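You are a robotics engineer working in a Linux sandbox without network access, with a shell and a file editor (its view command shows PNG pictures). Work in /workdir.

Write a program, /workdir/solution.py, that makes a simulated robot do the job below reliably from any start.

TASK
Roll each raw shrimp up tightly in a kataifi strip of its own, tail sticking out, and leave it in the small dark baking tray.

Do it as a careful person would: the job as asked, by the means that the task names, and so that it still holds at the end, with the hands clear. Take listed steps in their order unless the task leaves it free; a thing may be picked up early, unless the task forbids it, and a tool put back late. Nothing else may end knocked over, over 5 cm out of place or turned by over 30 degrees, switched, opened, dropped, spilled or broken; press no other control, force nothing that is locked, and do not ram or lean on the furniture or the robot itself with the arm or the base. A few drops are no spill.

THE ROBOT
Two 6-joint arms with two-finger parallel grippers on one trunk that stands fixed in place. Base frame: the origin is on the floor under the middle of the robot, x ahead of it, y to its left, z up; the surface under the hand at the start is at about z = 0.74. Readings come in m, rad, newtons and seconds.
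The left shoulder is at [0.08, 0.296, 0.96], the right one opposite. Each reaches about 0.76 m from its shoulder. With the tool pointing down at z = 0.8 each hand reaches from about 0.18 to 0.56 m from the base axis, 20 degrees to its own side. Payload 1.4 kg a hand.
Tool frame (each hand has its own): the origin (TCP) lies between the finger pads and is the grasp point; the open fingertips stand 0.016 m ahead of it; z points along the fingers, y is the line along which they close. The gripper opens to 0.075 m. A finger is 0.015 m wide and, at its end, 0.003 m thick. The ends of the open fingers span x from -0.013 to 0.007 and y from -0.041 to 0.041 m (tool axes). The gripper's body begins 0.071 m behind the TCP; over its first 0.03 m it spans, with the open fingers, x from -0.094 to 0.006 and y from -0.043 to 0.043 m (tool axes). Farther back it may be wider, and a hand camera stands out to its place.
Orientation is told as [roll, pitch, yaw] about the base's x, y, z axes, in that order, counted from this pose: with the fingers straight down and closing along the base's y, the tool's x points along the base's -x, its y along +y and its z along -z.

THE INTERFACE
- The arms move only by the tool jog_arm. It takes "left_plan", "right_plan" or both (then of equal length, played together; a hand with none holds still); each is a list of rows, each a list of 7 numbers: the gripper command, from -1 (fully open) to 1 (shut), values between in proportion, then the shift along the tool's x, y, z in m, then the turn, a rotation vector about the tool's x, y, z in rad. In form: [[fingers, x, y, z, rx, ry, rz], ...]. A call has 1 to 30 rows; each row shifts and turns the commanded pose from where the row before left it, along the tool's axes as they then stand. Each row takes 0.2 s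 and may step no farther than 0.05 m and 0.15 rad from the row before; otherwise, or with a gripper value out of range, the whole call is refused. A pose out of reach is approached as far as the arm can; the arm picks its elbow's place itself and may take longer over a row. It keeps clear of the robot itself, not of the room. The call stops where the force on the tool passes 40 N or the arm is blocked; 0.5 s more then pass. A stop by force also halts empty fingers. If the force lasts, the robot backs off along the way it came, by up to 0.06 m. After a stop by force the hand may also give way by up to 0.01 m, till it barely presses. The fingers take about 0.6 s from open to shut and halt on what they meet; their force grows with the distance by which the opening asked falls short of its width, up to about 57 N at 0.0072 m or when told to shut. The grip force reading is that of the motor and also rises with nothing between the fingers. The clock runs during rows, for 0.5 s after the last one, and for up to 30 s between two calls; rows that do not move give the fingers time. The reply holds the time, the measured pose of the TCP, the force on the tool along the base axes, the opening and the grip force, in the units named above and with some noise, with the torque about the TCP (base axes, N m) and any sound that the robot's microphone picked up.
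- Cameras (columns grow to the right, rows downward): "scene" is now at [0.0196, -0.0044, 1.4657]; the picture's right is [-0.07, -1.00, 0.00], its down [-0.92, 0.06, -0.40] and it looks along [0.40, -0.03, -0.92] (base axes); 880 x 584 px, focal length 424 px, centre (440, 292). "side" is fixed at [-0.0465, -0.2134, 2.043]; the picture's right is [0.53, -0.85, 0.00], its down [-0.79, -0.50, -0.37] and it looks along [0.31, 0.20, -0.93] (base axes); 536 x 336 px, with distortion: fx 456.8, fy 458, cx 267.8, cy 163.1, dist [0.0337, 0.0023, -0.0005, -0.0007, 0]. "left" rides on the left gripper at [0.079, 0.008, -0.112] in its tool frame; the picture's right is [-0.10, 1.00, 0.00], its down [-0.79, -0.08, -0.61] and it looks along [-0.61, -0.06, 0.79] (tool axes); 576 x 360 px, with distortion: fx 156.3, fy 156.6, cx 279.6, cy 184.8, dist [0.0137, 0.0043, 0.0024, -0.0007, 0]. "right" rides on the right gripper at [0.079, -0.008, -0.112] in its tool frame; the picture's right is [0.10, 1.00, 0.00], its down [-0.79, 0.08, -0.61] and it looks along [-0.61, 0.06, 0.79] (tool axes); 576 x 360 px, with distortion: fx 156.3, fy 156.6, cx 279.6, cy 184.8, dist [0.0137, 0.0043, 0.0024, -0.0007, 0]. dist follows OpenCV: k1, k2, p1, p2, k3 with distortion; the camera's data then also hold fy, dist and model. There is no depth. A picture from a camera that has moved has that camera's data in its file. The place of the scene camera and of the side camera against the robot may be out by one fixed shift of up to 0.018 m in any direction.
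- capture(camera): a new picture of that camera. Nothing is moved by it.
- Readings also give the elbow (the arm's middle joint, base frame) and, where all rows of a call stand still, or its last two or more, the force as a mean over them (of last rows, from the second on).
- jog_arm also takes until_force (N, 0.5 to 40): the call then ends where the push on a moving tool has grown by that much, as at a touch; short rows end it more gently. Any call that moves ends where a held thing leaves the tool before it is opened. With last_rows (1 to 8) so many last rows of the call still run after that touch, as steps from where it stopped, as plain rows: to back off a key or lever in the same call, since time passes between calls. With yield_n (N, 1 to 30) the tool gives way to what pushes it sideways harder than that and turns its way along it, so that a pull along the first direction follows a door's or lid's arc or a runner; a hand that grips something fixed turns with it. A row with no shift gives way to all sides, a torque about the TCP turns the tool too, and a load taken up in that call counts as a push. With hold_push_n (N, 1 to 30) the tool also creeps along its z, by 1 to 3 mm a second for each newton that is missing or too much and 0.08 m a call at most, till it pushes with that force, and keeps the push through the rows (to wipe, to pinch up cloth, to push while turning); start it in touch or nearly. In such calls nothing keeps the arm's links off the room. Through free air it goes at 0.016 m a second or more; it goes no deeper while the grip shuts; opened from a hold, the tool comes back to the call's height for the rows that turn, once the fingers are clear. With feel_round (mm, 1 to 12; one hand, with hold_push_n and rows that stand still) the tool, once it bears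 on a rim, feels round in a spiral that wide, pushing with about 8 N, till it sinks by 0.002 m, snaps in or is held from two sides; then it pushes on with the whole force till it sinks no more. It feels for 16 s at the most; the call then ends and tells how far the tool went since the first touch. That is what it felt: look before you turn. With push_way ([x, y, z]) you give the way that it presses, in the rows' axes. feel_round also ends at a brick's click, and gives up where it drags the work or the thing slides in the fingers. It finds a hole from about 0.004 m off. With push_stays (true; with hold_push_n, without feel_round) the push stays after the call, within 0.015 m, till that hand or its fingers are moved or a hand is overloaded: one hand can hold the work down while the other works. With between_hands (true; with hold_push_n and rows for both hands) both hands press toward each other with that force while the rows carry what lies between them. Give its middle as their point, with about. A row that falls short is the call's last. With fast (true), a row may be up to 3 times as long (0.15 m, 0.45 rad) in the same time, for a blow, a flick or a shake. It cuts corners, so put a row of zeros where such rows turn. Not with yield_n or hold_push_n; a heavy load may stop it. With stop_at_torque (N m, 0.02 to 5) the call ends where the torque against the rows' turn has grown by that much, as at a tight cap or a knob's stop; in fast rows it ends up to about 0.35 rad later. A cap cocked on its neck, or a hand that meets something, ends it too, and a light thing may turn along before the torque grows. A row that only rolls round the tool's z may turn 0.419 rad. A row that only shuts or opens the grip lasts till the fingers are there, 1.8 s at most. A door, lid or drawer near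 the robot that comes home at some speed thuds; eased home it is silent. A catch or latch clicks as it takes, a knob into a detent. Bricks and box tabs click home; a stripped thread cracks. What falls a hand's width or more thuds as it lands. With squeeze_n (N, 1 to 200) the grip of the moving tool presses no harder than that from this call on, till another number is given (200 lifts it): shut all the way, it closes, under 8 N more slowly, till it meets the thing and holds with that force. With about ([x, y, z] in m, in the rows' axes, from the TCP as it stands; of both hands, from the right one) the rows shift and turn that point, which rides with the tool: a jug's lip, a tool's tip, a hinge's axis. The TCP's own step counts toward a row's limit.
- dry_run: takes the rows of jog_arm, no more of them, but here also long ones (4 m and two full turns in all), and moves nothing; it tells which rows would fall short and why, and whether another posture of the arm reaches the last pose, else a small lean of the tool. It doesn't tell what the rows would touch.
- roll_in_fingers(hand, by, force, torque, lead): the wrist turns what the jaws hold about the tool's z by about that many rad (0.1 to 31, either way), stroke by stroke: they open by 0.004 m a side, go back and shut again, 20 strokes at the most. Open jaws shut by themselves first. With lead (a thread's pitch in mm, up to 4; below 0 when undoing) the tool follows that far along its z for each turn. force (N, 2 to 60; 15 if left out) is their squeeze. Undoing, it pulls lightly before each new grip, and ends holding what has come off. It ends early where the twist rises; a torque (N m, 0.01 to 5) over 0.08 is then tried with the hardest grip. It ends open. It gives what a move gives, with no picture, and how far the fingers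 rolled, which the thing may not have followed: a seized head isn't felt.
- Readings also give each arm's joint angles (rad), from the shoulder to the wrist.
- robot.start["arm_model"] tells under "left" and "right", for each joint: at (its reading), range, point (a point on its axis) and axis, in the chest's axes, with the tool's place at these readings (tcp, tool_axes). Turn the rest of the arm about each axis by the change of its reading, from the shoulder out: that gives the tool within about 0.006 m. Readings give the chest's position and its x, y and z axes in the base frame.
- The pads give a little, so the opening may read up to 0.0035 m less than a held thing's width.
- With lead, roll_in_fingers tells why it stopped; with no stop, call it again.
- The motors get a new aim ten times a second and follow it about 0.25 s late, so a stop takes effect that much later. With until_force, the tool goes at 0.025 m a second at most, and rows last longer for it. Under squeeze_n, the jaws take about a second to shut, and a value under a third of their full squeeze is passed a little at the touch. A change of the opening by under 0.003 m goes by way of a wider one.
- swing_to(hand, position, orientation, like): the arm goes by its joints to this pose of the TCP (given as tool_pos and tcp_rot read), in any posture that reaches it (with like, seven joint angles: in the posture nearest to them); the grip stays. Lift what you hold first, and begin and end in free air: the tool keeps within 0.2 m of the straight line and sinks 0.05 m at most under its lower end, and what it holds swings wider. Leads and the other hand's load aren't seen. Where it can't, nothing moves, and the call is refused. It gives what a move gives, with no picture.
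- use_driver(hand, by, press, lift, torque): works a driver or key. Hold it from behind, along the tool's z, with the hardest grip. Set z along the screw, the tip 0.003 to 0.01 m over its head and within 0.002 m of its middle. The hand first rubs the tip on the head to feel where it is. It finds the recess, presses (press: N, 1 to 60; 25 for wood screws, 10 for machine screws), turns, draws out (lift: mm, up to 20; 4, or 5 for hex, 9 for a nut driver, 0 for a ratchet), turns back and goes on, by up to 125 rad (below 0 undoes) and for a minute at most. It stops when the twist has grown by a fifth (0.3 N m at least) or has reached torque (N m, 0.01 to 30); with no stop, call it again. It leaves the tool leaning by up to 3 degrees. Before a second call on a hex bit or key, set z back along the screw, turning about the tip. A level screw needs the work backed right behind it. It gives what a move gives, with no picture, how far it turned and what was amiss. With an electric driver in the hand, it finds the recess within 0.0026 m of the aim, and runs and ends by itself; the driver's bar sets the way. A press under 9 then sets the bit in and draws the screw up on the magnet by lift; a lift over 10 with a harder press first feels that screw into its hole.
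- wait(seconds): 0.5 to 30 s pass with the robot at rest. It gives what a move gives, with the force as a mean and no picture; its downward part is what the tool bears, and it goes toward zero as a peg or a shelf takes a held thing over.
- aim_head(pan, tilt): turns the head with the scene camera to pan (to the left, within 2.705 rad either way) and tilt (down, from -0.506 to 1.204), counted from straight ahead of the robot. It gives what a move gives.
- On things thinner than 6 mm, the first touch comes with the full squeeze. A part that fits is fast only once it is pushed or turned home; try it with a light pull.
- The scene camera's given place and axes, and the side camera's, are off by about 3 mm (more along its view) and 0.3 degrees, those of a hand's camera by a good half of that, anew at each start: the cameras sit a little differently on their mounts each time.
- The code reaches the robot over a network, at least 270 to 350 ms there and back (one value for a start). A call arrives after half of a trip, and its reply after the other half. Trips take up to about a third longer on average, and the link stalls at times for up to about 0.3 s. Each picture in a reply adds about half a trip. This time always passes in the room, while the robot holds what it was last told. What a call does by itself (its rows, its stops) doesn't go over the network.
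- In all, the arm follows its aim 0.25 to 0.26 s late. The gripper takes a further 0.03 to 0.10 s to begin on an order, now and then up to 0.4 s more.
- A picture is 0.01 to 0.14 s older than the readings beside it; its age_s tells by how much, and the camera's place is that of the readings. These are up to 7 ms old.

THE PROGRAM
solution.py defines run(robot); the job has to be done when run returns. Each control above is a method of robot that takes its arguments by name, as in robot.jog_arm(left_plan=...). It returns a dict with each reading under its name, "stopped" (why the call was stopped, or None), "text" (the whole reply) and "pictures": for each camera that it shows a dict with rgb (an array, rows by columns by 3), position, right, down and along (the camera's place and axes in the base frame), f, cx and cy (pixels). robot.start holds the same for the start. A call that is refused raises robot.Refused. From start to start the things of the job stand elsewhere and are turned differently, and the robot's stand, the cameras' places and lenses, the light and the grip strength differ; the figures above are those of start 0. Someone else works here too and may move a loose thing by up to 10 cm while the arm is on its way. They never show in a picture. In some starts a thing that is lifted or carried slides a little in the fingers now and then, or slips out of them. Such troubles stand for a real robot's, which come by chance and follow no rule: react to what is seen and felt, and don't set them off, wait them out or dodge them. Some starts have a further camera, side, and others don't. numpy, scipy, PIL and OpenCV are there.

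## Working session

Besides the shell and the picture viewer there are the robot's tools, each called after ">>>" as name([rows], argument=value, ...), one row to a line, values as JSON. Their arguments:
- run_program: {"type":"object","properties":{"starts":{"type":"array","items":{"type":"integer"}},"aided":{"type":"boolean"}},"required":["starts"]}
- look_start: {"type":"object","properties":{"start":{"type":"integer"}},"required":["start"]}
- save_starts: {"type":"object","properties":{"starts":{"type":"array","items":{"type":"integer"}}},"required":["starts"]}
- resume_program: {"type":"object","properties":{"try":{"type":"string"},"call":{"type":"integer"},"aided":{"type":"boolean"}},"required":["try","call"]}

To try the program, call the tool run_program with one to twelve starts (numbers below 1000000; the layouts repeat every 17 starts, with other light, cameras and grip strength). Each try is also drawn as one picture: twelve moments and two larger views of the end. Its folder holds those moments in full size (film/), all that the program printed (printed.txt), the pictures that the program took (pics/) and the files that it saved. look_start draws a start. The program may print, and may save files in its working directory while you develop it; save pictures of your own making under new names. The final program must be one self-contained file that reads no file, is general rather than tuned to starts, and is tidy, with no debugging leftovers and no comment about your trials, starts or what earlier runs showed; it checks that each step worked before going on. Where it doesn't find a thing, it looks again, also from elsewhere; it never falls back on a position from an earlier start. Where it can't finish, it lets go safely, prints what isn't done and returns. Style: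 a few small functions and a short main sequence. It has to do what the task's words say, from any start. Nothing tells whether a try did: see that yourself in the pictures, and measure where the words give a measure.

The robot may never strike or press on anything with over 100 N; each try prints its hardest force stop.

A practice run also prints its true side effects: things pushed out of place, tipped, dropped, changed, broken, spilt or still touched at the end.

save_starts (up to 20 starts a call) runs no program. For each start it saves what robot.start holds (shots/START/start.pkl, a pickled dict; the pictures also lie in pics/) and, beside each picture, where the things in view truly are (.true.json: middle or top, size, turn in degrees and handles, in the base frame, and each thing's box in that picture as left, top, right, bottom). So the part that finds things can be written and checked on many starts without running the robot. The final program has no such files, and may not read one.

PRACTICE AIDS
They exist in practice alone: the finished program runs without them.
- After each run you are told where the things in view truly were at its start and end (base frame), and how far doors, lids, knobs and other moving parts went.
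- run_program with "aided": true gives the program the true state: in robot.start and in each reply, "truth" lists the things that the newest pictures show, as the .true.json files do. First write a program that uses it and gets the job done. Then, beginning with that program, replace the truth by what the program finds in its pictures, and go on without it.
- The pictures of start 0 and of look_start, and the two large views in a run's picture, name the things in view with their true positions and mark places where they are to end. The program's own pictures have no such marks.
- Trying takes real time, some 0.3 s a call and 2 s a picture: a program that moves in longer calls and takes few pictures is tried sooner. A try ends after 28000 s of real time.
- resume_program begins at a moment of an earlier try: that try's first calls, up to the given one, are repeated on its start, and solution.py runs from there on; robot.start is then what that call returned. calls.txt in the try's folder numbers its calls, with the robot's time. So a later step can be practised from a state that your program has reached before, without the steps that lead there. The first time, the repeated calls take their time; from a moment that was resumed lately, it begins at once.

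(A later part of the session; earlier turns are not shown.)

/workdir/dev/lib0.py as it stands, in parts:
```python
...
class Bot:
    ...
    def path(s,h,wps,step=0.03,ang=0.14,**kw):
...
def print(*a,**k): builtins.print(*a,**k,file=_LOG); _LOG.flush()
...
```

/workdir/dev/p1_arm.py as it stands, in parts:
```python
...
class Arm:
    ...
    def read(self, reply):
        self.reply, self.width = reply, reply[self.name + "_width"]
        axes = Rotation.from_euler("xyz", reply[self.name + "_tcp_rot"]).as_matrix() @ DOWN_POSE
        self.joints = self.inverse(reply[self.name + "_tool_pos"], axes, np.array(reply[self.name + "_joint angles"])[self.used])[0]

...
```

>>> run_program(starts=[205,206,207,210,211,212,215,216,217,218,219,220], aided=false)

```text
start 205: the program ran to its end; ended at 749 s after 396 calls; force stops 0; side effects: none; picture: runs/059_start205/film.png
truly, at the start (base frame, m): small dark baking tray top [0.49, -0.285, 0.744], turned -90.0 degrees; buttered kataifi strip middle [0.483, 0.05, 0.763], its own corners [[0.368, 0.068, 0.761], [0.368, 0.028, 0.761], [0.599, 0.034, 0.763], [0.598, 0.07, 0.763]], 100% lying open; buttered kataifi strip middle [0.484, -0.08, 0.763], its own corners [[0.368, -0.062, 0.761], [0.371, -0.099, 0.761], [0.598, -0.097, 0.763], [0.6, -0.058, 0.763]], 100% lying open; straightened raw shrimp middle [0.324, 0.179, 0.75], turned -88.0 degrees; straightened raw shrimp middle [0.537, 0.289, 0.755], turned -134.0 degrees; pastry board middle [0.515, -0.015, 0.751], turned -89.0 degrees; small dark baking tray middle [0.49, -0.285, 0.747], turned -90.0 degrees; blue shrimp dish middle [0.536, 0.257, 0.746], turned -112.0 degrees
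truly, at the end (base frame, m): small dark baking tray top [0.489, -0.293, 0.744], turned -89.0 degrees; buttered kataifi strip middle [0.502, -0.226, 0.761], its own corners [[0.475, -0.218, 0.745], [0.515, -0.223, 0.745], [0.52, -0.231, 0.771], [0.489, -0.216, 0.764]], 21% lying open; buttered kataifi strip middle [0.455, -0.355, 0.759], its own corners [[0.476, -0.34, 0.745], [0.441, -0.351, 0.745], [0.428, -0.368, 0.762], [0.459, -0.357, 0.75]], 24% lying open; straightened raw shrimp middle [0.433, -0.357, 0.763], turned 9.0 degrees; straightened raw shrimp middle [0.521, -0.228, 0.76], turned -174.0 degrees; small dark baking tray middle [0.489, -0.293, 0.747], turned -89.0 degrees; blue shrimp dish middle [0.536, 0.257, 0.746], turned -112.0 degrees

start 206: the program ran to its end; ended at 785 s after 417 calls; force stops 0; side effects: none; picture: runs/059_start206/film.png
truly, at the start (base frame, m): small dark baking tray top [0.49, -0.385, 0.744], turned -90.0 degrees; buttered kataifi strip middle [0.463, -0.051, 0.763], its own corners [[0.349, -0.026, 0.761], [0.347, -0.066, 0.761], [0.577, -0.074, 0.763], [0.579, -0.038, 0.763]], 100% lying open; buttered kataifi strip middle [0.457, -0.181, 0.763], its own corners [[0.342, -0.156, 0.761], [0.342, -0.194, 0.761], [0.569, -0.205, 0.763], [0.573, -0.166, 0.763]], 100% lying open; straightened raw shrimp middle [0.664, 0.167, 0.75], turned -136.0 degrees; straightened raw shrimp middle [0.418, 0.185, 0.755], turned 17.0 degrees; pastry board middle [0.491, -0.117, 0.751], turned -93.0 degrees; blue shrimp dish middle [0.434, 0.151, 0.746], turned -98.0 degrees; small dark baking tray middle [0.49, -0.385, 0.747], turned -90.0 degrees; recipe leaflet middle [0.76, -0.115, 0.873], turned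 -88.0 degrees
truly, at the end (base frame, m): small dark baking tray top [0.492, -0.368, 0.744], turned -94.0 degrees; buttered kataifi strip middle [0.51, -0.311, 0.76], its own corners [[0.484, -0.314, 0.745], [0.524, -0.319, 0.745], [0.529, -0.306, 0.75], [0.497, -0.3, 0.754]], 23% lying open; buttered kataifi strip middle [0.426, -0.426, 0.76], its own corners [[0.457, -0.429, 0.745], [0.42, -0.43, 0.745], [0.391, -0.424, 0.775], [0.425, -0.434, 0.765]], 28% lying open; straightened raw shrimp middle [0.433, -0.42, 0.758], turned -179.0 degrees; straightened raw shrimp middle [0.533, -0.315, 0.76], turned 176.0 degrees; small dark baking tray middle [0.492, -0.368, 0.747], turned -94.0 degrees; blue shrimp dish middle [0.434, 0.151, 0.746], turned -98.0 degrees

start 207: the program ran to its end; ended at 676 s after 365 calls; force stops 0; side effects: none; picture: runs/059_start207/film.png
truly, at the start (base frame, m): small dark baking tray top [0.39, -0.235, 0.744], turned -90.0 degrees; buttered kataifi strip middle [0.331, 0.101, 0.763], its own corners [[0.218, 0.131, 0.761], [0.214, 0.091, 0.761], [0.445, 0.074, 0.763], [0.448, 0.109, 0.763]], 100% lying open; buttered kataifi strip middle [0.319, -0.028, 0.763], its own corners [[0.206, 0.001, 0.761], [0.204, -0.036, 0.761], [0.431, -0.057, 0.763], [0.437, -0.018, 0.763]], 100% lying open; straightened raw shrimp middle [0.261, 0.316, 0.755], turned 139.0 degrees; straightened raw shrimp middle [0.376, 0.314, 0.755], turned 96.0 degrees; blue shrimp dish middle [0.304, 0.334, 0.746], turned -88.0 degrees; pastry board middle [0.356, 0.033, 0.751], turned -95.0 degrees; small dark baking tray middle [0.39, -0.235, 0.747], turned -90.0 degrees; recipe leaflet middle [0.666, 0.046, 0.873],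 turned -91.0 degrees
truly, at the end (base frame, m): small dark baking tray top [0.389, -0.239, 0.744], turned -89.0 degrees; buttered kataifi strip middle [0.4, -0.175, 0.76], its own corners [[0.378, -0.189, 0.745], [0.418, -0.185, 0.745], [0.414, -0.167, 0.77], [0.386, -0.171, 0.751]], 23% lying open; buttered kataifi strip middle [0.319, -0.304, 0.76], its own corners [[0.339, -0.284, 0.745], [0.302, -0.286, 0.745], [0.297, -0.316, 0.766], [0.331, -0.317, 0.759]], 22% lying open; straightened raw shrimp middle [0.336, -0.301, 0.762], turned -178.0 degrees; straightened raw shrimp middle [0.416, -0.175, 0.762], turned -168.0 degrees; blue shrimp dish middle [0.301, 0.333, 0.746], turned -88.0 degrees; small dark baking tray middle [0.389, -0.239, 0.747], turned -89.0 degrees; sealed dough carton middle [0.65, -0.328, 0.765], turned -94.0 degrees; pastry board middle [0.356, 0.033, 0.751], turned -95.0 degrees

start 210: the program ran to its end; ended at 845 s after 424 calls; force stops 0; side effects: none; picture: runs/059_start210/film.png
truly, at the start (base frame, m): small dark baking tray top [0.44, -0.335, 0.744], turned -90.0 degrees; buttered kataifi strip middle [0.383, -0.012, 0.763], its own corners [[0.268, 0.004, 0.761], [0.269, -0.036, 0.761], [0.499, -0.025, 0.763], [0.498, 0.011, 0.763]], 100% lying open; buttered kataifi strip middle [0.388, -0.141, 0.763], its own corners [[0.272, -0.127, 0.761], [0.275, -0.164, 0.761], [0.502, -0.156, 0.763], [0.503, -0.117, 0.763]], 100% lying open; straightened raw shrimp middle [0.428, 0.214, 0.755], turned 86.0 degrees; straightened raw shrimp middle [0.466, 0.187, 0.755], turned -100.0 degrees; pastry board middle [0.417, -0.075, 0.751], turned -88.0 degrees; blue shrimp dish middle [0.402, 0.21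, 0.746], turned -97.0 degrees; small dark baking tray middle [0.44, -0.335, 0.747], turned -90.0 degrees; recipe leaflet middle [0.697, 0.074, 0.873], turned -87.0 degrees
truly, at the end (base frame, m): small dark baking tray top [0.439, -0.34, 0.744], turned -89.0 degrees; buttered kataifi strip middle [0.453, -0.274, 0.761], its own corners [[0.423, -0.282, 0.745], [0.463, -0.281, 0.745], [0.471, -0.258, 0.762], [0.438, -0.268, 0.756]], 27% lying open; buttered kataifi strip middle [0.379, -0.403, 0.761], its own corners [[0.39, -0.387, 0.746], [0.353, -0.391, 0.745], [0.36, -0.411, 0.77], [0.395, -0.414, 0.766]], 21% lying open; straightened raw shrimp middle [0.481, -0.273, 0.759], turned -168.0 degrees; straightened raw shrimp middle [0.405, -0.399, 0.76], turned -179.0 degrees; blue shrimp dish middle [0.397, 0.213, 0.746], turned -99.0 degrees; small dark baking tray middle [0.439, -0.34, 0.747], turned -89.0 degrees; pastry board middle [0.417, -0.075, 0.751], turned -88.0 degrees

start 211: the program ran to its end; ended at 791 s after 410 calls; force stops 0; side effects: none; picture: runs/059_start211/film.png
truly, at the start (base frame, m): small dark baking tray top [0.49, -0.385, 0.744], turned -90.0 degrees; buttered kataifi strip middle [0.439, -0.016, 0.763], its own corners [[0.325, 0.013, 0.761], [0.322, -0.027, 0.761], [0.552, -0.042, 0.763], [0.555, -0.006, 0.763]], 100% lying open; buttered kataifi strip middle [0.428, -0.145, 0.763], its own corners [[0.314, -0.117, 0.761], [0.314, -0.154, 0.761], [0.54, -0.172, 0.763], [0.545, -0.134, 0.763]], 100% lying open; straightened raw shrimp middle [0.498, 0.246, 0.756], turned -158.0 degrees; straightened raw shrimp middle [0.368, 0.177, 0.75], turned 135.0 degrees; pastry board middle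 [0.464, -0.083, 0.751], turned -95.0 degrees; small dark baking tray middle [0.49, -0.385, 0.747], turned -90.0 degrees; blue shrimp dish middle [0.529, 0.192, 0.746], turned -85.0 degrees; recipe leaflet middle [0.751, 0.014, 0.873], turned -94.0 degrees
truly, at the end (base frame, m): small dark baking tray top [0.489, -0.385, 0.744], turned -89.0 degrees; buttered kataifi strip middle [0.494, -0.324, 0.761], its own corners [[0.463, -0.317, 0.765], [0.501, -0.312, 0.774], [0.529, -0.331, 0.756], [0.495, -0.336, 0.766]], 31% lying open; buttered kataifi strip middle [0.43, -0.451, 0.761], its own corners [[0.448, -0.44, 0.745], [0.411, -0.446, 0.745], [0.404, -0.465, 0.77], [0.431, -0.462, 0.757]], 23% lying open; straightened raw shrimp middle [0.483, -0.325, 0.758], turned 9.0 degrees; straightened raw shrimp middle [0.451, -0.445, 0.762], turned -174.0 degrees; small dark baking tray middle [0.489, -0.385, 0.747], turned -89.0 degrees; blue shrimp dish middle [0.529, 0.192, 0.746], turned -85.0 degrees; pastry board middle [0.464, -0.083, 0.751], turned -95.0 degrees

start 212: the program ran to its end; ended at 779 s after 400 calls; force stops 0; side effects: none; picture: runs/059_start212/film.png
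truly, at the start (base frame, m): small dark baking tray top [0.39, -0.335, 0.744], turned -90.0 degrees; buttered kataifi strip middle [0.368, -0.009, 0.763], its own corners [[0.252, 0.006, 0.761], [0.253, -0.034, 0.761], [0.484, -0.023, 0.763], [0.483, 0.013, 0.763]], 100% lying open; buttered kataifi strip middle [0.372, -0.139, 0.763], its own corners [[0.256, -0.125, 0.761], [0.259, -0.162, 0.761], [0.487, -0.154, 0.763], [0.487, -0.115, 0.763]], 100% lying open; straightened raw shrimp middle [0.335, 0.216, 0.755], turned 37.0 degrees; straightened raw shrimp middle [0.461, 0.174, 0.75], turned -122.0 degrees; blue shrimp dish middle [0.314, 0.199, 0.746], turned -84.0 degrees; pastry board middle [0.401, -0.073, 0.751], turned -88.0 degrees; small dark baking tray middle [0.39, -0.335, 0.747], turned -90.0 degrees; recipe leaflet middle [0.656, -0.032, 0.873], turned -88.0 degrees
truly, at the end (base frame, m): small dark baking tray top [0.39, -0.335, 0.744], turned -90.0 degrees; buttered kataifi strip middle [0.407, -0.272, 0.76], its own corners [[0.381, -0.283, 0.745], [0.421, -0.284, 0.745], [0.423, -0.263, 0.766], [0.391, -0.262, 0.757]], 25% lying open; buttered kataifi strip middle [0.32, -0.4, 0.762], its own corners [[0.34, -0.412, 0.745], [0.304, -0.413, 0.75], [0.292, -0.396, 0.772], [0.326, -0.408, 0.769]], 24% lying open; straightened raw shrimp middle [0.428, -0.272, 0.762], turned -172.0 degrees; straightened raw shrimp middle [0.335, -0.397, 0.758], turned 180.0 degrees; blue shrimp dish middle [0.314, 0.199, 0.746], turned -84.0 degrees; small dark baking tray middle [0.39, -0.335, 0.747], turned -90.0 degrees; sealed dough carton middle [0.65, -0.428, 0.765], turned -94.0 degrees; pastry board middle [0.401, -0.073, 0.751], turned -88.0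 degrees

start 215: the program ran to its end; ended at 813 s after 412 calls; force stops 0; side effects: none; picture: runs/059_start215/film.png
truly, at the start (base frame, m): small dark baking tray top [0.44, -0.335, 0.744], turned -90.0 degrees; buttered kataifi strip middle [0.388, -0.001, 0.763], its own corners [[0.272, -0.003, 0.761], [0.279, -0.042, 0.761], [0.505, 0.002, 0.763], [0.499, 0.038, 0.763]], 100% lying open; buttered kataifi strip middle [0.411, -0.129, 0.763], its own corners [[0.294, -0.131, 0.761], [0.303, -0.167, 0.761], [0.526, -0.127, 0.763], [0.522, -0.089, 0.763]], 100% lying open; straightened raw shrimp middle [0.29, 0.175, 0.75], turned -66.0 degrees; straightened raw shrimp middle [0.424, 0.272, 0.755], turned 19.0 degrees; blue shrimp dish middle [0.443, 0.225, 0.746], turned -90.0 degrees; pastry board middle [0.43, -0.06, 0.751], turned -80.0 degrees; small dark baking tray middle [0.44, -0.335, 0.747], turned -90.0 degrees; recipe leaflet middle [0.71, -0.05, 0.873], turned -91.0 degrees
truly, at the end (base frame, m): small dark baking tray top [0.438, -0.343, 0.744], turned -89.0 degrees; buttered kataifi strip middle [0.457, -0.279, 0.76], its own corners [[0.425, -0.292, 0.745], [0.465, -0.294, 0.745], [0.474, -0.266, 0.759], [0.441, -0.273, 0.754]], 26% lying open; buttered kataifi strip middle [0.401, -0.407, 0.76], its own corners [[0.412, -0.381, 0.745], [0.377, -0.394, 0.746], [0.377, -0.403, 0.754], [0.412, -0.393, 0.761]], 24% lying open; straightened raw shrimp middle [0.386, -0.414, 0.761], turned 9.0 degrees; straightened raw shrimp middle [0.483, -0.279, 0.758], turned -175.0 degrees; small dark baking tray middle [0.438, -0.343, 0.747], turned -89.0 degrees; blue shrimp dish middle [0.443, 0.225, 0.746],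 turned -90.0 degrees; pastry board middle [0.43, -0.06, 0.751], turned -80.0 degrees

start 216: the program ran to its end; ended at 713 s after 400 calls; force stops 0; side effects: none; picture: runs/059_start216/film.png
truly, at the start (base frame, m): small dark baking tray top [0.44, -0.185, 0.744], turned -90.0 degrees; buttered kataifi strip middle [0.413, 0.173, 0.763], its own corners [[0.298, 0.193, 0.761], [0.297, 0.153, 0.761], [0.528, 0.155, 0.763], [0.529, 0.191, 0.763]], 100% lying open; buttered kataifi strip middle [0.412, 0.043, 0.763], its own corners [[0.296, 0.063, 0.761], [0.298, 0.026, 0.761], [0.525, 0.023, 0.763], [0.528, 0.062, 0.763]], 100% lying open; straightened raw shrimp middle [0.524, 0.391, 0.75], turned -124.0 degrees; straightened raw shrimp middle [0.39, 0.378, 0.755], turned -96.0 degrees; pastry board middle [0.443, 0.108, 0.751], turned -91.0 degrees; blue shrimp dish middle [0.356, 0.381, 0.746], turned -92.0 degrees; small dark baking tray middle [0.44, -0.185, 0.747], turned -90.0 degrees
truly, at the end (base frame, m): small dark baking tray top [0.44, -0.185, 0.744], turned -90.0 degrees; buttered kataifi strip middle [0.46, -0.148, 0.752], its own corners [[0.448, -0.237, 0.749], [0.487, -0.235, 0.747], [0.472, -0.106, 0.759], [0.44, -0.118, 0.748]], 67% lying open; buttered kataifi strip middle [0.4, -0.017, 0.763], its own corners [[0.374, 0.028, 0.763], [0.357, -0.005, 0.763], [0.446, -0.07, 0.741], [0.47, -0.044, 0.753]], 66% lying open; straightened raw shrimp middle [0.428, -0.075, 0.752], turned 23.0 degrees; straightened raw shrimp middle [0.477, -0.119, 0.762], turned 180.0 degrees; blue shrimp dish middle [0.356, 0.381, 0.746], turned -92.0 degrees; small dark baking tray middle [0.44, -0.185, 0.747], turned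 -90.0 degrees; pastry board middle [0.443, 0.108, 0.751], turned -91.0 degrees; sealed dough carton middle [0.7, -0.278, 0.765], turned -94.0 degrees
Not done: roll 1, since the folded shrimp slipped out of the fingers
Not done: roll 2, since the fingers keep missing the roll

start 217: the program ran to its end; ended at 730 s after 385 calls; force stops 0; side effects: none; picture: runs/059_start217/film.png
truly, at the start (base frame, m): small dark baking tray top [0.39, -0.185, 0.744], turned -90.0 degrees; buttered kataifi strip middle [0.36, 0.178, 0.763], its own corners [[0.245, 0.201, 0.761], [0.244, 0.161, 0.761], [0.475, 0.157, 0.763], [0.476, 0.192, 0.763]], 100% lying open; buttered kataifi strip middle [0.355, 0.048, 0.763], its own corners [[0.24, 0.071, 0.761], [0.241, 0.034, 0.761], [0.468, 0.025, 0.763], [0.472, 0.064, 0.763]], 100% lying open; straightened raw shrimp middle [0.335, 0.368, 0.756], turned -42.0 degrees; straightened raw shrimp middle [0.426, 0.38, 0.755], turned -85.0 degrees; blue shrimp dish middle [0.392, 0.376, 0.746], turned -81.0 degrees; pastry board middle [0.388, 0.112, 0.751], turned -92.0 degrees; small dark baking tray middle [0.39, -0.185, 0.747], turned -90.0 degrees; recipe leaflet middle [0.65, 0.107, 0.873], turned -88.0 degrees
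truly, at the end (base frame, m): small dark baking tray top [0.39, -0.186, 0.744], turned -90.0 degrees; buttered kataifi strip middle [0.436, -0.121, 0.761], its own corners [[0.415, -0.128, 0.745], [0.455, -0.134, 0.746], [0.457, -0.114, 0.771], [0.423, -0.11, 0.764]], 23% lying open; buttered kataifi strip middle [0.329, -0.251, 0.76], its own corners [[0.351, -0.236, 0.745], [0.314, -0.236, 0.745], [0.302, -0.263, 0.761], [0.336, -0.258, 0.752]], 23% lying open; straightened raw shrimp middle [0.347, -0.248, 0.763], turned 179.0 degrees; straightened raw shrimp middle [0.411, -0.125, 0.762], turned 2.0 degrees; blue shrimp dish middle [0.392, 0.376, 0.746], turned -81.0 degrees; small dark baking tray middle [0.39, -0.186, 0.747], turned -90.0 degrees; sealed dough carton middle [0.65, -0.278, 0.765], turned -94.0 degrees; pastry board middle [0.388, 0.112, 0.751], turned -92.0 degrees

start 218: the program ran to its end; ended at 700 s after 358 calls; force stops 0; side effects: none; picture: runs/059_start218/film.png
truly, at the start (base frame, m): small dark baking tray top [0.39, -0.335, 0.744], turned -90.0 degrees; buttered kataifi strip middle [0.327, 0.032, 0.763], its own corners [[0.211, 0.043, 0.761], [0.213, 0.003, 0.761], [0.443, 0.023, 0.763], [0.441, 0.059, 0.763]], 100% lying open; buttered kataifi strip middle [0.336, -0.097, 0.763], its own corners [[0.219, -0.087, 0.761], [0.224, -0.124, 0.761], [0.451, -0.108, 0.763], [0.45, -0.069, 0.763]], 100% lying open; straightened raw shrimp middle [0.348, 0.24, 0.756], turned -36.0 degrees; straightened raw shrimp middle [0.47, 0.279, 0.755], turned 113.0 degrees; pastry board middle [0.362, -0.03, 0.751], turned -86.0 degrees; blue shrimp dish middle [0.416, 0.266, 0.746], turned -117.0 degrees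; small dark baking tray middle [0.39, -0.335, 0.747], turned -90.0 degrees; recipe leaflet middle [0.653, 0.016, 0.873], turned -88.0 degrees
truly, at the end (base frame, m): small dark baking tray top [0.39, -0.336, 0.744], turned -90.0 degrees; buttered kataifi strip middle [0.4, -0.274, 0.759], its own corners [[0.368, -0.292, 0.745], [0.408, -0.292, 0.747], [0.421, -0.257, 0.758], [0.389, -0.27, 0.751]], 27% lying open; buttered kataifi strip middle [0.354, -0.404, 0.761], its own corners [[0.379, -0.397, 0.745], [0.342, -0.399, 0.745], [0.336, -0.411, 0.771], [0.374, -0.413, 0.765]], 21% lying open; straightened raw shrimp middle [0.322, -0.402, 0.761], turned 3.0 degrees; straightened raw shrimp middle [0.421, -0.273, 0.76], turned -169.0 degrees; small dark baking tray middle [0.39, -0.336, 0.747], turned -90.0 degrees; blue shrimp dish middle [0.417, 0.266, 0.746], turned -117.0 degrees; pastry board middle [0.362, -0.03, 0.751], turned -86.0 degrees; sealed dough carton middle [0.65, -0.428, 0.765], turned -94.0 degrees

start 219: the program ran to its end; ended at 872 s after 458 calls; force stops 0; side effects: none; picture: runs/059_start219/film.png
truly, at the start (base frame, m): small dark baking tray top [0.49, -0.285, 0.744], turned -90.0 degrees; buttered kataifi strip middle [0.424, 0.05, 0.763], its own corners [[0.308, 0.066, 0.761], [0.309, 0.026, 0.761], [0.54, 0.036, 0.763], [0.539, 0.072, 0.763]], 100% lying open; buttered kataifi strip middle [0.427, -0.08, 0.763], its own corners [[0.311, -0.064, 0.761], [0.314, -0.101, 0.761], [0.541, -0.095, 0.763], [0.543, -0.056, 0.763]], 100% lying open; straightened raw shrimp middle [0.409, 0.26, 0.755], turned 48.0 degrees; straightened raw shrimp middle [0.615, 0.235, 0.75], turned 66.0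 degrees; blue shrimp dish middle [0.437, 0.282, 0.746], turned -107.0 degrees; pastry board middle [0.457, -0.014, 0.751], turned -88.0 degrees; small dark baking tray middle [0.49, -0.285, 0.747], turned -90.0 degrees
truly, at the end (base frame, m): small dark baking tray top [0.489, -0.289, 0.744], turned -88.0 degrees; buttered kataifi strip middle [0.534, -0.223, 0.76], its own corners [[0.516, -0.229, 0.745], [0.556, -0.231, 0.747], [0.549, -0.214, 0.768], [0.515, -0.212, 0.753]], 23% lying open; buttered kataifi strip middle [0.46, -0.343, 0.759], its own corners [[0.477, -0.322, 0.751], [0.441, -0.33, 0.747], [0.438, -0.354, 0.75], [0.476, -0.344, 0.751]], 22% lying open; straightened raw shrimp middle [0.513, -0.227, 0.761], turned 0.0 degrees; straightened raw shrimp middle [0.442, -0.346, 0.762], turned 8.0 degrees; blue shrimp dish middle [0.437, 0.282, 0.746], turned -107.0 degrees; small dark baking tray middle [0.489, -0.289, 0.747], turned -88.0 degrees; pastry board middle [0.456, -0.014, 0.751], turned -88.0 degrees

start 220: the program ran to its end; ended at 694 s after 362 calls; force stops 0; side effects: none; picture: runs/059_start220/film.png
truly, at the start (base frame, m): small dark baking tray top [0.34, -0.285, 0.744], turned -90.0 degrees; buttered kataifi strip middle [0.296, 0.056, 0.763], its own corners [[0.181, 0.077, 0.761], [0.18, 0.037, 0.761], [0.411, 0.038, 0.763], [0.412, 0.073, 0.763]], 100% lying open; buttered kataifi strip middle [0.294, -0.074, 0.763], its own corners [[0.179, -0.053, 0.761], [0.18, -0.09, 0.761], [0.407, -0.094, 0.763], [0.41, -0.055, 0.763]], 100% lying open; straightened raw shrimp middle [0.239, 0.249, 0.755], turned 101.0 degrees; straightened raw shrimp middle [0.443, 0.348, 0.75], turned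 -69.0 degrees; pastry board middle [0.326, -0.009, 0.751], turned -91.0 degrees; blue shrimp dish middle [0.245, 0.277, 0.746], turned -83.0 degrees; small dark baking tray middle [0.34, -0.285, 0.747], turned -90.0 degrees; recipe leaflet middle [0.6, 0.057, 0.873], turned -89.0 degrees
truly, at the end (base frame, m): small dark baking tray top [0.338, -0.286, 0.744], turned -89.0 degrees; buttered kataifi strip middle [0.381, -0.223, 0.76], its own corners [[0.359, -0.237, 0.745], [0.399, -0.237, 0.75], [0.408, -0.211, 0.766], [0.376, -0.213, 0.753]], 24% lying open; buttered kataifi strip middle [0.301, -0.352, 0.76], its own corners [[0.325, -0.341, 0.745], [0.288, -0.346, 0.745], [0.277, -0.366, 0.771], [0.311, -0.361, 0.756]], 23% lying open; straightened raw shrimp middle [0.314, -0.345, 0.76], turned -168.0 degrees; straightened raw shrimp middle [0.362, -0.223, 0.761], turned -3.0 degrees; small dark baking tray middle [0.338, -0.286, 0.747], turned -89.0 degrees; blue shrimp dish middle [0.245, 0.277, 0.746], turned -83.0 degrees; sealed dough carton middle [0.6, -0.378, 0.765], turned -94.0 degrees; pastry board middle [0.326, -0.009, 0.751], turned -91.0 degrees; recipe leaflet middle [0.6, 0.057, 0.873], turned -89.0 degrees
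```

```bash
cd /workdir; cp solution.py dev/tidy059.py; ls runs/059_start216 runs/059_start216/film; head -c 1500 runs/059_start216/calls.txt; grep -n -i "left the tool\|stopped" runs/059_*/calls.txt | cut -c1-260 | head -30; cat dev/fin.py
```

```text
runs/059_start216:
calls.txt
film
film.png
pics
printed.txt
solution.py

runs/059_start216/film:
00_0s.png
01_30s.png
02_66s.png
03_107s.png
04_140s.png
05_197s.png
06_273s.png
07_365s.png
08_441s.png
09_538s.png
10_631s.png
11_713s.png
1 3.0 s jog_arm
2 4.9 s jog_arm
3 6.3 s aim_head
4 6.6 s capture
5 11.1 s jog_arm
6 11.4 s capture
7 11.9 s capture
8 14.5 s jog_arm
9 14.8 s capture
10 15.4 s capture
11 19.3 s jog_arm
12 19.7 s capture
13 20.2 s capture
14 23.7 s jog_arm
15 24.1 s capture
16 24.6 s capture
17 26.7 s jog_arm
18 28.4 s jog_arm
19 29.8 s jog_arm
20 31.3 s jog_arm
21 32.7 s jog_arm
22 34.2 s jog_arm
23 35.6 s jog_arm
24 37.5 s jog_arm
25 40.9 s jog_arm
26 44.4 s jog_arm
27 44.7 s capture
28 45.3 s capture
29 48.0 s jog_arm
30 48.4 s capture
31 48.9 s capture
32 52.7 s jog_arm
33 53.0 s capture
34 53.5 s capture
35 56.8 s jog_arm
36 57.1 s capture
37 57.6 s capture
38 60.0 s jog_arm
39 61.7 s jog_arm
40 63.1 s jog_arm
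41 64.6 s jog_arm
42 66.0 s jog_arm
43 67.5 s jog_arm
44 68.9 s jog_arm
45 70.4 s jog_arm
46 72.6 s jog_arm
47 76.5 s jog_arm
48 77.9 s aim_head
49 78.2 s capture
50 80.4 s aim_head
51 80.8 s capture
52 85.8 s jog_arm
53 86.1 s capture
54 86.6 s capture
55 88.5 s jog_arm
56 92.3 s jog_arm
57 95.2 s jog_arm
58 98.6 s jog_arm
59 100.1 s jog_arm
60 101.9 s jog_arm
61 106.6 s jog_arm
62 107.9 s aim_head
63 108.3 s capture
64 110.0 s aim_head
65 110.3 s capture
66 114.8 s jog_arm
67 115.2 s capture
68 115.7 s capture
69 119.3 s jog_arm
70 119.6 s capture
71 120.1 s capture
72 122.7 s jog_arm
73 123.1 s capture
74 123.6 s capture
75 125.6 s jog_arm
76 127.2 s jog_arm
77 128.7 s jog_arm
78 130.2 s jog_arm
79 131.6 s jog_arm
80 133.0 s jog_arm
81 134.5 s jog_arm
82 136.0 s jog_arm
83 137.4from ds import *
for run in sorted(glob.glob('/workdir/runs/%s_start*'%sys.argv[1])):
    f=sorted(glob.glob(run+'/d*_scene.pkl'))[-1]; d=load(f); o=[]
    for s in th(d,'strip'):
        c=np.array(s['corners']); 
        if s['lies_open']<0.4: o.append('%dx%d h%d %d%%'%(1000*np.ptp(c[:,0]),1000*np.ptp(c[:,1]),1000*(s['top_z']-0.744),100*s['lies_open']))
    print(run.split('start')[-1],o,end='; ')
```

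View /workdir/runs/059_start216/film.png

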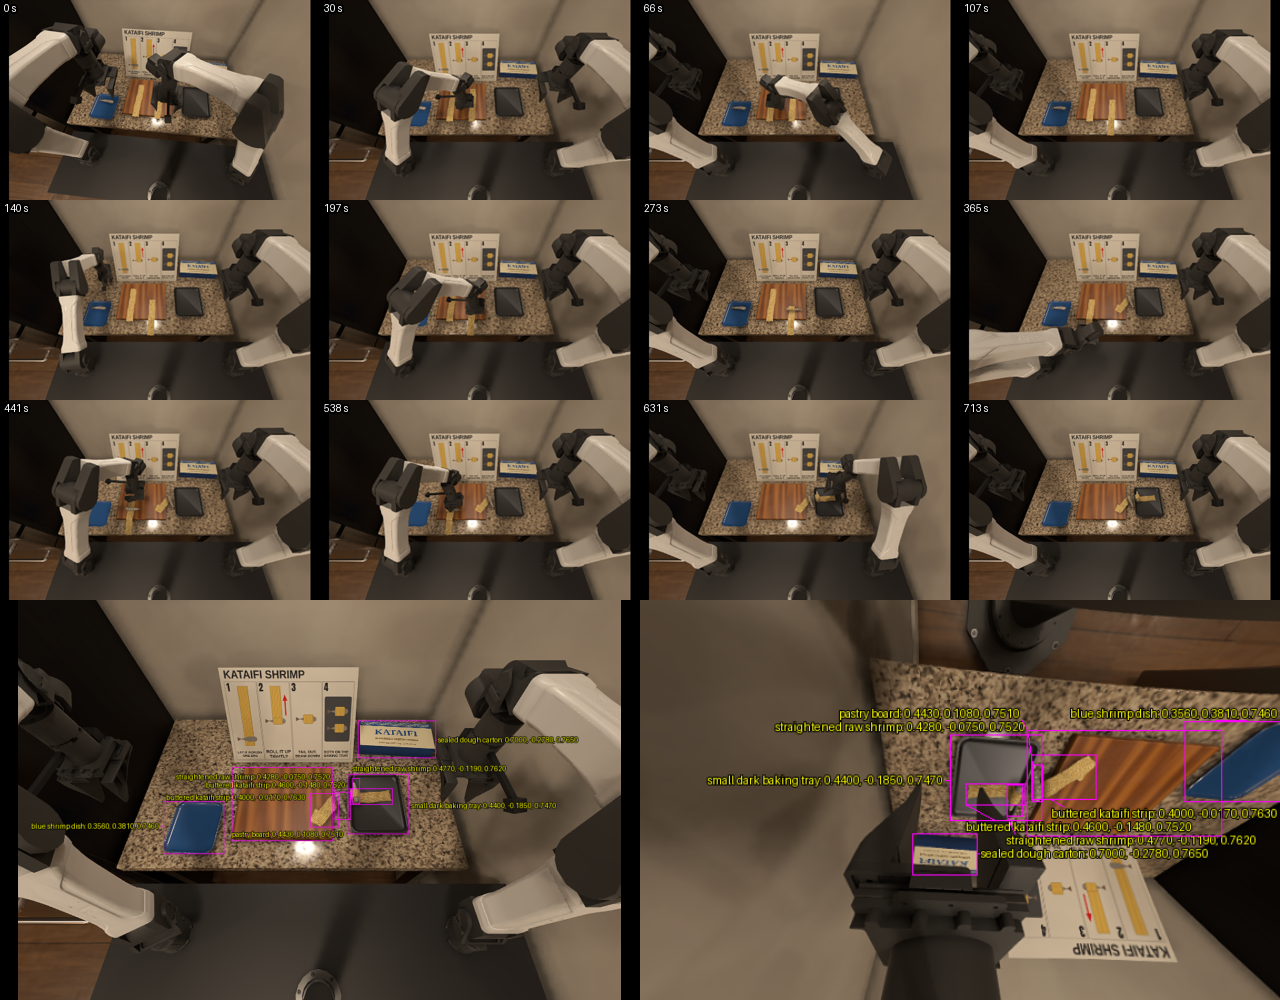

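```bash
cd /workdir; cat > dev/ends.py <<'E'
# last hand views of both rolls and the last film frame, for each try of a run
import sys,glob,json,cv2,numpy as np,os
rows=[]
for run in sorted(glob.glob('/workdir/runs/%s_start*'%sys.argv[1])):
    n=run.split('start')[-1]
    if len(sys.argv)>2 and n not in sys.argv[2:]: continue
    f=sorted(glob.glob(run+'/film/*.png'))[-1]; im=cv2.imread(f)
    pics=sorted(glob.glob(run+'/pics/*_right.png'),key=lambda p:int(os.path.basename(p).split('_')[0])); sc=sorted(glob.glob(run+'/pics/*_scene.json'),key=lambda p:int(os.path.basename(p).split('_')[0]))[-1]
    num=lambda p:int(os.path.basename(p).split('_')[0])
    last=pics[-1]; prev=[p for p in pics if num(p)<num(last)-2][-1]
    g=cv2.cvtColor(im,cv2.COLOR_BGR2HSV); 
    tiles=[]
    for p in (prev,last):
        a=cv2.imread(p)[60:300,130:430]; tiles.append(cv2.resize(a,(300,240)))
    t=np.hstack(tiles); cv2.putText(t,n,(3,16),0,0.6,(0,255,0),2); rows.append(np.clip(t*1.25,0,255).astype(np.uint8))
while len(rows)%2: rows.append(np.zeros_like(rows[0]))
cv2.imwrite('/workdir/v/a.png',np.vstack([np.hstack(rows[i:i+2]) for i in range(0,len(rows),2)]))
E
python3 dev/ends.py 059; python3 -c "
import cv2,glob
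print(cv2.imread(sorted(glob.glob('/workdir/runs/059_start211/film/*'))[-1]).shape)"
```

```text
(400, 640, 3)
```

View /workdir/v/a.png

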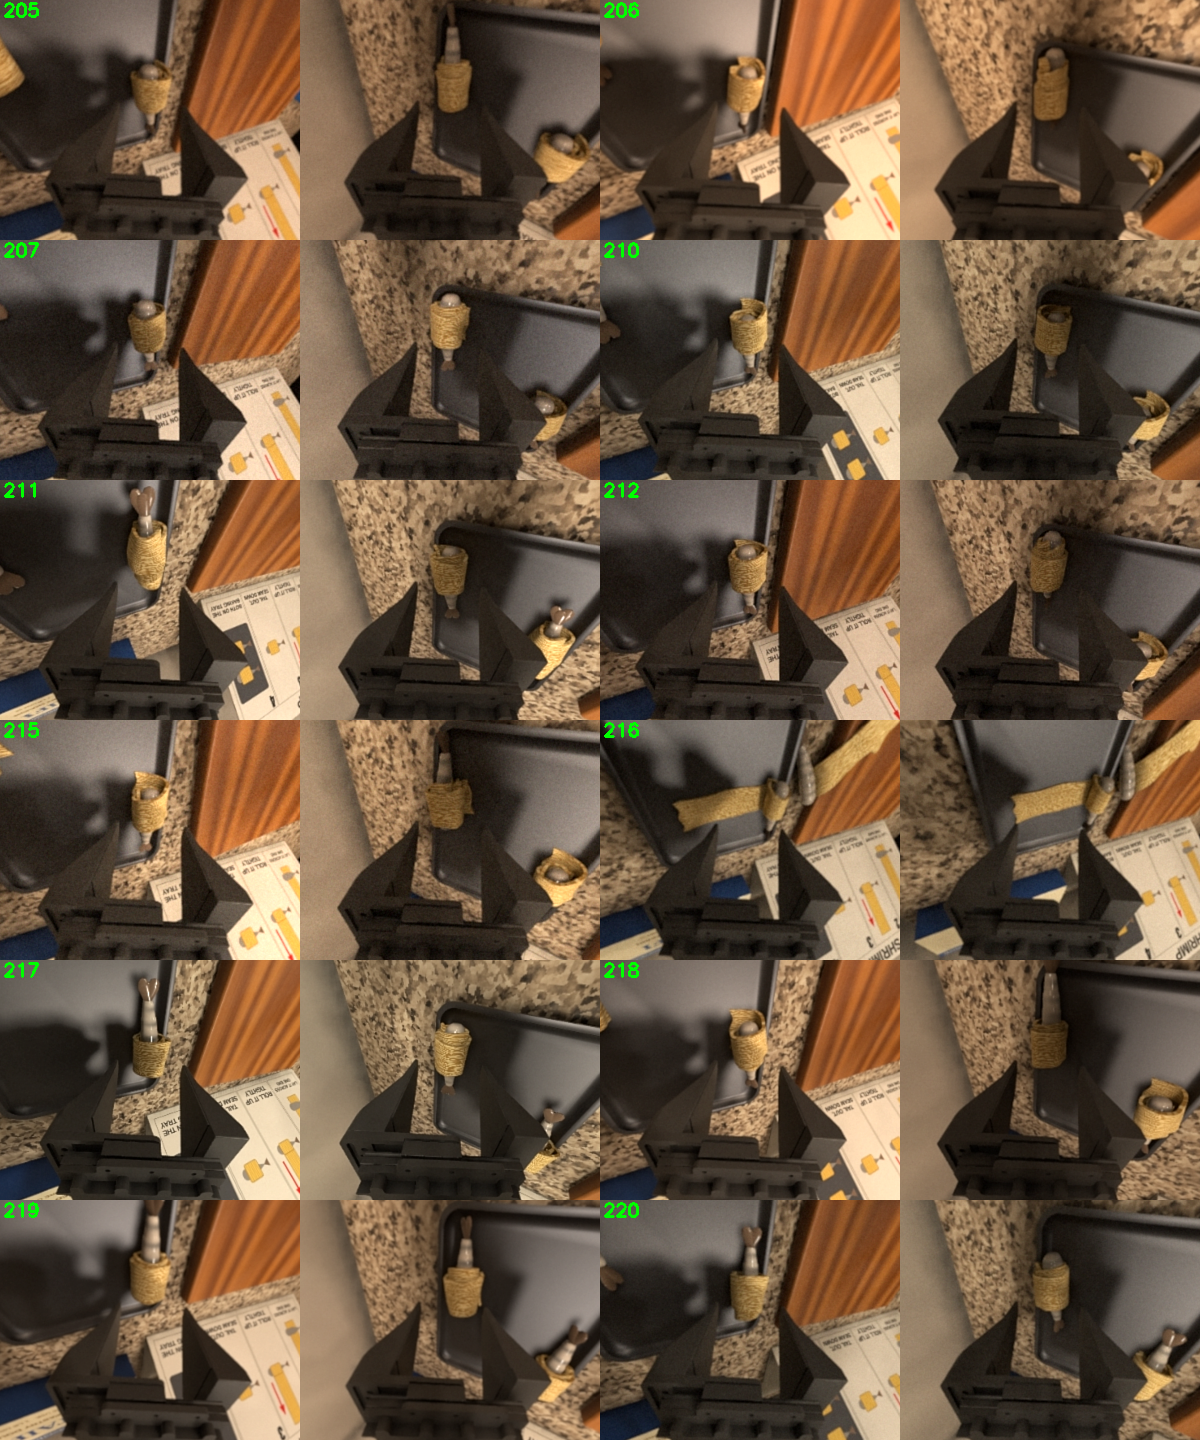

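```bash
cd /workdir; cat > /tmp/a.py <<'E'
import glob,re,numpy as np
pat=re.compile(r'^c w(\S+) s(\S+),(\S+) l(\S+) r(\S+) T g(\S+) z(\S+) a(\S+) L(\S+),(\S+) i(\S+) o(\S+) y(\S+)')
rows=[];steps=[]
for f in sorted(glob.glob('runs/05[248]_*/log.txt')):
    L=open(f).read().split('\n'); last=None; prev=None; fin=[]
    for l in L:
        m=pat.match(l)
        if m:
            v=[float(x) for x in m.groups()]
            if last and v[8]<last[8]+5: steps.append((last[3],last[8],v[8],v[9]-v[6]))
            prev,last=last,v
        elif re.match(r'^t\d+',l) and last:
            rows.append((f[5:17],last,prev)); last=prev=None
rows=[r for r in rows if r[1][8]<45]
for n,v,p in sorted(rows,key=lambda r:r[1][8]):
    print('%s l%.0f L%.0f,%.0f d%.0f r%.1f g%.0f io%.0f,%.0f'%(n[-3:],v[3],v[8],v[9],np.hypot(v[8],v[9]-v[6]),v[4],v[5],v[10],v[11]),'<l%.0f L%.0f'%(p[3],p[8]) if p else '',end=' | ')
E
python3 /tmp/a.py
```

```text
70/ l18 L-30,5 d30 r12.7 g54 io-15,-83 <l40 L-14 | 167 l24 L-22,20 d23 r16.9 g67 io-23,-3 <l39 L-46 | 77/ l28 L-21,18 d21 r15.8 g18 io2,19 <l25 L-7 | 83/ l18 L-16,1 d21 r16.3 g29 io-4,-6 <l25 L16 | 167 l21 L-13,2 d18 r17.3 g30 io8,13 <l26 L20 | 102 l17 L-12,2 d17 r15.1 g30 io1,-13 <l25 L19 | 107 l20 L-10,1 d16 r16.8 g24 io0,1 <l25 L19 | 69/ l19 L-8,1 d17 r16.0 g27 io2,-0 <l53 L46 | 100 l19 L-2,1 d14 r15.8 g22 io-3,14 <l31 L27 | 158 l17 L-2,1 d17 r16.5 g31 io-2,1 <l33 L25 | 156 l15 L1,1 d17 r16.9 g30 io4,1 <l53 L47 | 158 l23 L1,1 d15 r16.2 g30 io5,16 <l51 L47 | 75/ l22 L2,1 d13 r15.4 g25 io-9,27 <l64 L60 | 104 l19 L2,1 d16 r15.4 g23 io5,1 <l29 L23 | 163 l21 L2,1 d17 r15.2 g26 io8,-7 <l51 L44 | 81/ l19 L3,1 d15 r15.2 g21 io2,3 <l38 L32 | 162 l18 L3,1 d17 r16.8 g24 io9,-10 <l45 L40 | 68/ l18 L4,2 d16 r15.7 g35 io-0,-5 <l31 L27 | 153 l14 L4,1 d16 r15.9 g26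 io9,3 <l37 L35 | 108 l19 L5,1 d17 r15.2 g27 io-9,5 <l39 L33 | 154 l12 L5,2 d16 r16.4 g28 io-3,7 <l26 L23 | 161 l18 L5,2 d17 r16.1 g23 io-8,28 <l45 L40 | 68/ l20 L6,1 d15 r16.4 g21 io10,16 <l53 L49 | 81/ l14 L6,1 d20 r16.2 g29 io-1,8 <l42 L44 | 101 l21 L6,1 d18 r15.9 g24 io-5,-6 <l51 L48 | 103 l18 L6,1 d16 r17.4 g24 io-2,14 <l56 L50 | 79/ l21 L7,2 d17 r16.8 g22 io-1,18 <l38 L29 | 80/ l19 L8,1 d19 r16.8 g23 io5,3 <l62 L55 | 80/ l21 L9,1 d19 r17.1 g23 io1,4 <l54 L49 | 164 l22 L9,2 d18 r15.6 g31 io10,7 <l61 L55 | 75/ l21 L10,1 d20 r16.9 g23 io-3,9 <l58 L52 | 162 l21 L10,1 d20 r15.6 g26 io-1,-1 <l44 L41 | 169 l19 L10,1 d21 r16.4 g20 io3,-12 <l46 L43 | 70/ l20 L11,1 d23 r15.7 g20 io-1,-20 <l55 L51 | 73/ l19 L11,1 d19 r16.4 g24 io1,-6 <l49 L45 | 102 l15 L11,1 d20 r16.2 g24 io4,-3 <l53 L50 | 103 l21 L11,2 d19 r15.7 g28 io6,-3 <l55 L51 | 107 l21 L11,2 d19 r15.9 g20 io7,-9 <l43 L41 | 159 l16 L11,2 d21 r15.4 g25 io3,-2 <l55 L52 | 163 l20 L11,2 d18 r14.8 g36 io0,0 <l49 L44 | 164 l14 L11,3 d22 r15.6 g28 io5,-4 <l42 L37 | 76/ l22 L12,2 d18 r15.7 g22 io6,-6 <l55 L49 | 69/ l21 L13,1 d20 r16.4 g23 io12,8 <l54 L49 | 108 l20 L13,1 d22 r16.5 g20 io-1,5 <l62 L59 | 153 l17 L13,1 d24 r15.8 g22 io2,11 <l30 L28 | 73/ l16 L14,2 d22 r15.9 g24 io13,1 <l57 L56 | 106 l23 L14,2 d22 r14.7 g18 io8,-22 <l26 L19 | 159 l22 L14,1 d24 r15.0 g20 io5,-3 <l28 L23 | 101 l18 L15,1 d23 r16.5 g21 io2,-2 <l50 L50 | 74/ l22 L16,2 d21 r15.9 g26 io13,-3 <l61 L55 | 77/ l17 L16,1 d24 r17.0 g23 io6,-2 <l56 L55 | 110 l22 L16,1 d25 r15.3 g25 io1,-8 <l59 L56 | 166 l21 L16,1 d23 r16.5 g22 io-0,12 <l54 L51 | 74/ l28 L17,2 d22 r15.0 g18 io13,-0 <l30 L26 | 76/ l21 L17,1 d23 r15.3 g27 io3,-24 <l59 L59 | 109 l23 L17,2 d21 r15.7 g24 io-7,26 <l52 L53 | 111 l24 L17,1 d24 r14.5 g21 io1,-25 <l57 L53 | 169 l24 L17,1 d24 r15.2 g20 io-5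,20 <l37 L32 | 83/ l24 L18,3 d23 r16.4 g25 io3,-4 <l61 L57 | 156 l20 L18,1 d24 r16.0 g23 io0,11 <l72 L71 | 154 l23 L19,1 d24 r15.3 g25 io16,-1 <l38 L33 | 166 l22 L19,1 d27 r15.6 g23 io7,-2 <l67 L64 | 106 l22 L20,1 d26 r16.2 g25 io1,2 <l62 L62 | 79/ l22 L24,2 d28 r16.5 g20 io4,2 <l62 L54 | 
```

```bash
cd /workdir; sed -n 140,200p runs/059_start216/calls.txt | awk '{printf "%s:%s%s ", $1,$2,substr($4,1,1)}'; python3 - <<'E'
import glob,os,cv2,numpy as np
ps=[p for p in sorted(glob.glob('/workdir/runs/059_start216/pics/*.png')) if 115<int(os.path.basename(p)[:3])<200]
ps=[p for i,p in enumerate(ps) if 'scene' in p or (i+1<len(ps) and int(os.path.basename(ps[i+1])[:3])!=int(os.path.basename(p)[:3])+1)]
T=[]
for p in ps[-12:]:
    a=cv2.imread(p); a=a[150:390,300:640] if 'scene' in p else a[50:290,110:450]
    a=np.clip(a*1.2,0,255).astype(np.uint8); cv2.putText(a,os.path.basename(p),(3,14),0,0.5,(0,255,0)); T.append(a)
while len(T)%4: T.append(T[0]*0)
cv2.imwrite('/workdir/v/a.png',np.vstack([np.hstack(T[i:i+4]) for i in range(0,len(T),4)]))
E
```

```text
140:236.6c 141:237.1c 142:237.7c 143:238.2c 144:240.1j 145:241.6j 146:243.0j 147:244.4j 148:245.9j 149:247.4j 150:248.9j 151:250.4j 152:253.9j 153:258.2j 154:259.6j 155:264.3j 156:266.2j 157:266.5c 158:267.1c 159:270.9j 160:272.2a 161:272.5c 162:275.7j 163:276.0c 164:276.5c 165:278.9j 166:280.6j 167:282.0j 168:283.5j 169:284.9j 170:286.3j 171:287.8j 172:289.2j 173:290.7j 174:293.7j 175:294.1c 176:294.6c 177:296.6j 178:300.1j 179:301.9j 180:303.4j 181:305.0j 182:306.4j 183:307.9j 184:309.3j 185:310.8j 186:312.2j 187:314.0j 188:315.7j 189:316.0c 190:316.5c 191:318.2j 192:322.2j 193:324.0j 194:327.3j 195:329.7j 196:335.7j 197:337.2j 198:339.0j 199:340.9j 200:343.7j 
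```

View /workdir/v/a.png

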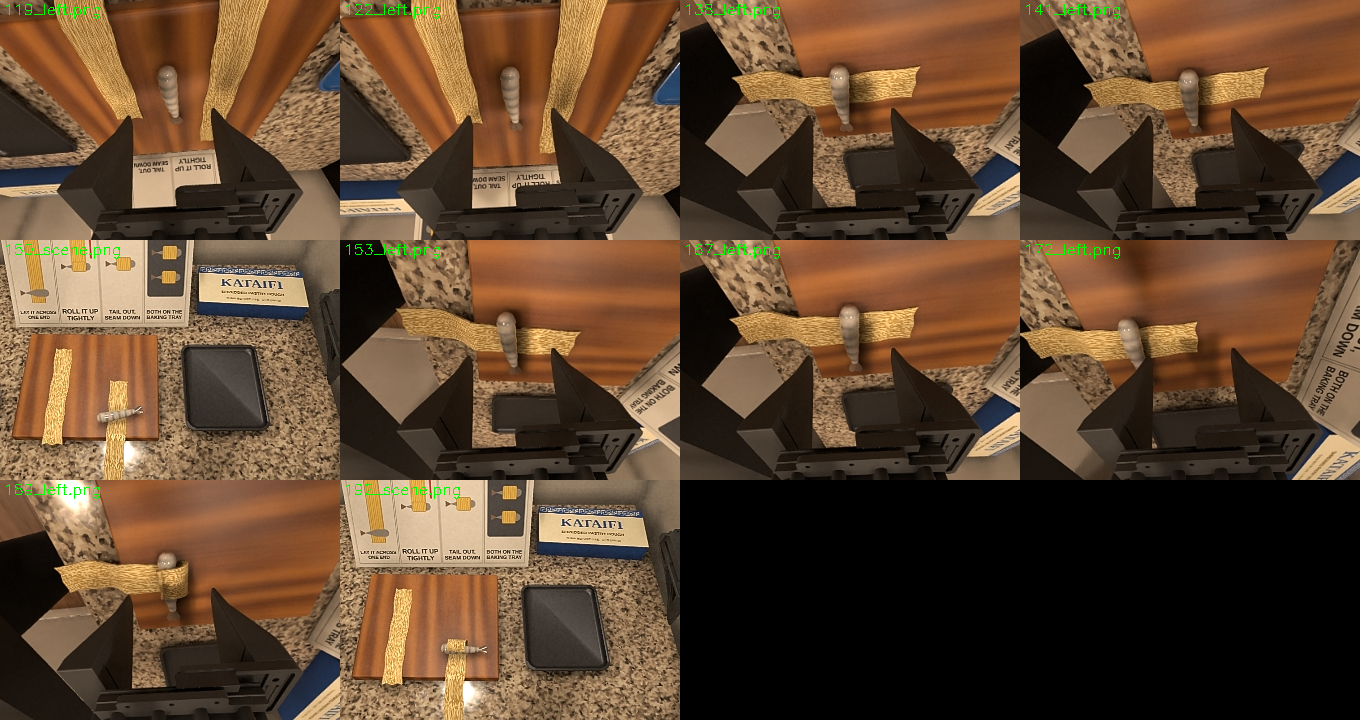

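```bash
cd /workdir; cat > /tmp/a.py <<'E'
import glob,re
tot=0
for f in sorted(glob.glob('runs/0[3-5]*/log.txt')):
    s=open(f).read(); L=s.split('\n'); seq=''
    for i,l in enumerate(L):
        if l.startswith('pick'): 
            seq+='X' if 'left the tool' in l else ('m' if re.search(r' w(\d|1[0-4])\.\d$',l) else 'p')
        elif l.startswith('pinched'): seq+='C'
        elif l.startswith('draw '): seq+='d'
        elif l.startswith('  rode'): seq+='.'
        elif 'left the tool' in l: seq+='!'+(re.search(r'row (\d+)',l) or [0,''])[1]
    if 'C' in seq:
        tot+=1
        if 'X' in seq or '!' in seq: print(f[5:-8],seq)
print(tot)
E
python3 /tmp/a.py
```

```text
030_start23 C!10
030_start24 C!8
032_start0 ppC!6pCC
032_start10 pppppCpppC!10C
032_start11 ppppppCXppppCC
032_start16 ppppppX!4pppCpppppppCC
034_start0 pp!5!10C
034_start1 pXppppC
034_start3 ppp!10C
035_start0 pp!10C......
035_start11 mpXppC
035_start5 pp!6C........
035_start7 ppC!6C.....
037_start17 pC!5CCC
037_start23 mpXpCCCC
037_start25 ppp!10C!13
037_start28 ppCCCC!5
038_start22 pp!10!10C...
039_start18 pppC....pCC....!1.......
039_start25 pXppC....ppC!2CC
039_start26 XXmpp!10C
039_start30 pC!11pC
039_start31 p!10!5CCCCppCC.......
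039_start34 p!10C.....p!10CC....
040_start51 ppC.....mp!17ppCC....
040_start57 ppC!13pCC..........
042_start3 pXpC.....
047_start24 XpXpC....pCC.
048_start30 pC!10pC
048_start36 XppC....p
048_start40 XpC....pCC....
050_start1 XpppC.ppppC.
052_start70 dppC.....dXpCC.!2.......
052_start79 dXppC....dpppCC......
052_start80 dXppC....dpCC....
054_start104 dpXpC.....dpCC........
054_start107 pXppC.....XpXpCC....
054_start108 dmXppC...dpCC.......
058_start158 dmpC....dp!1pCC....
058_start161 dpC....dpCC!6
058_start167 mpppC.....ppp!11!12ppppCC.....
058_start169 pC....XpCC.....
184
```

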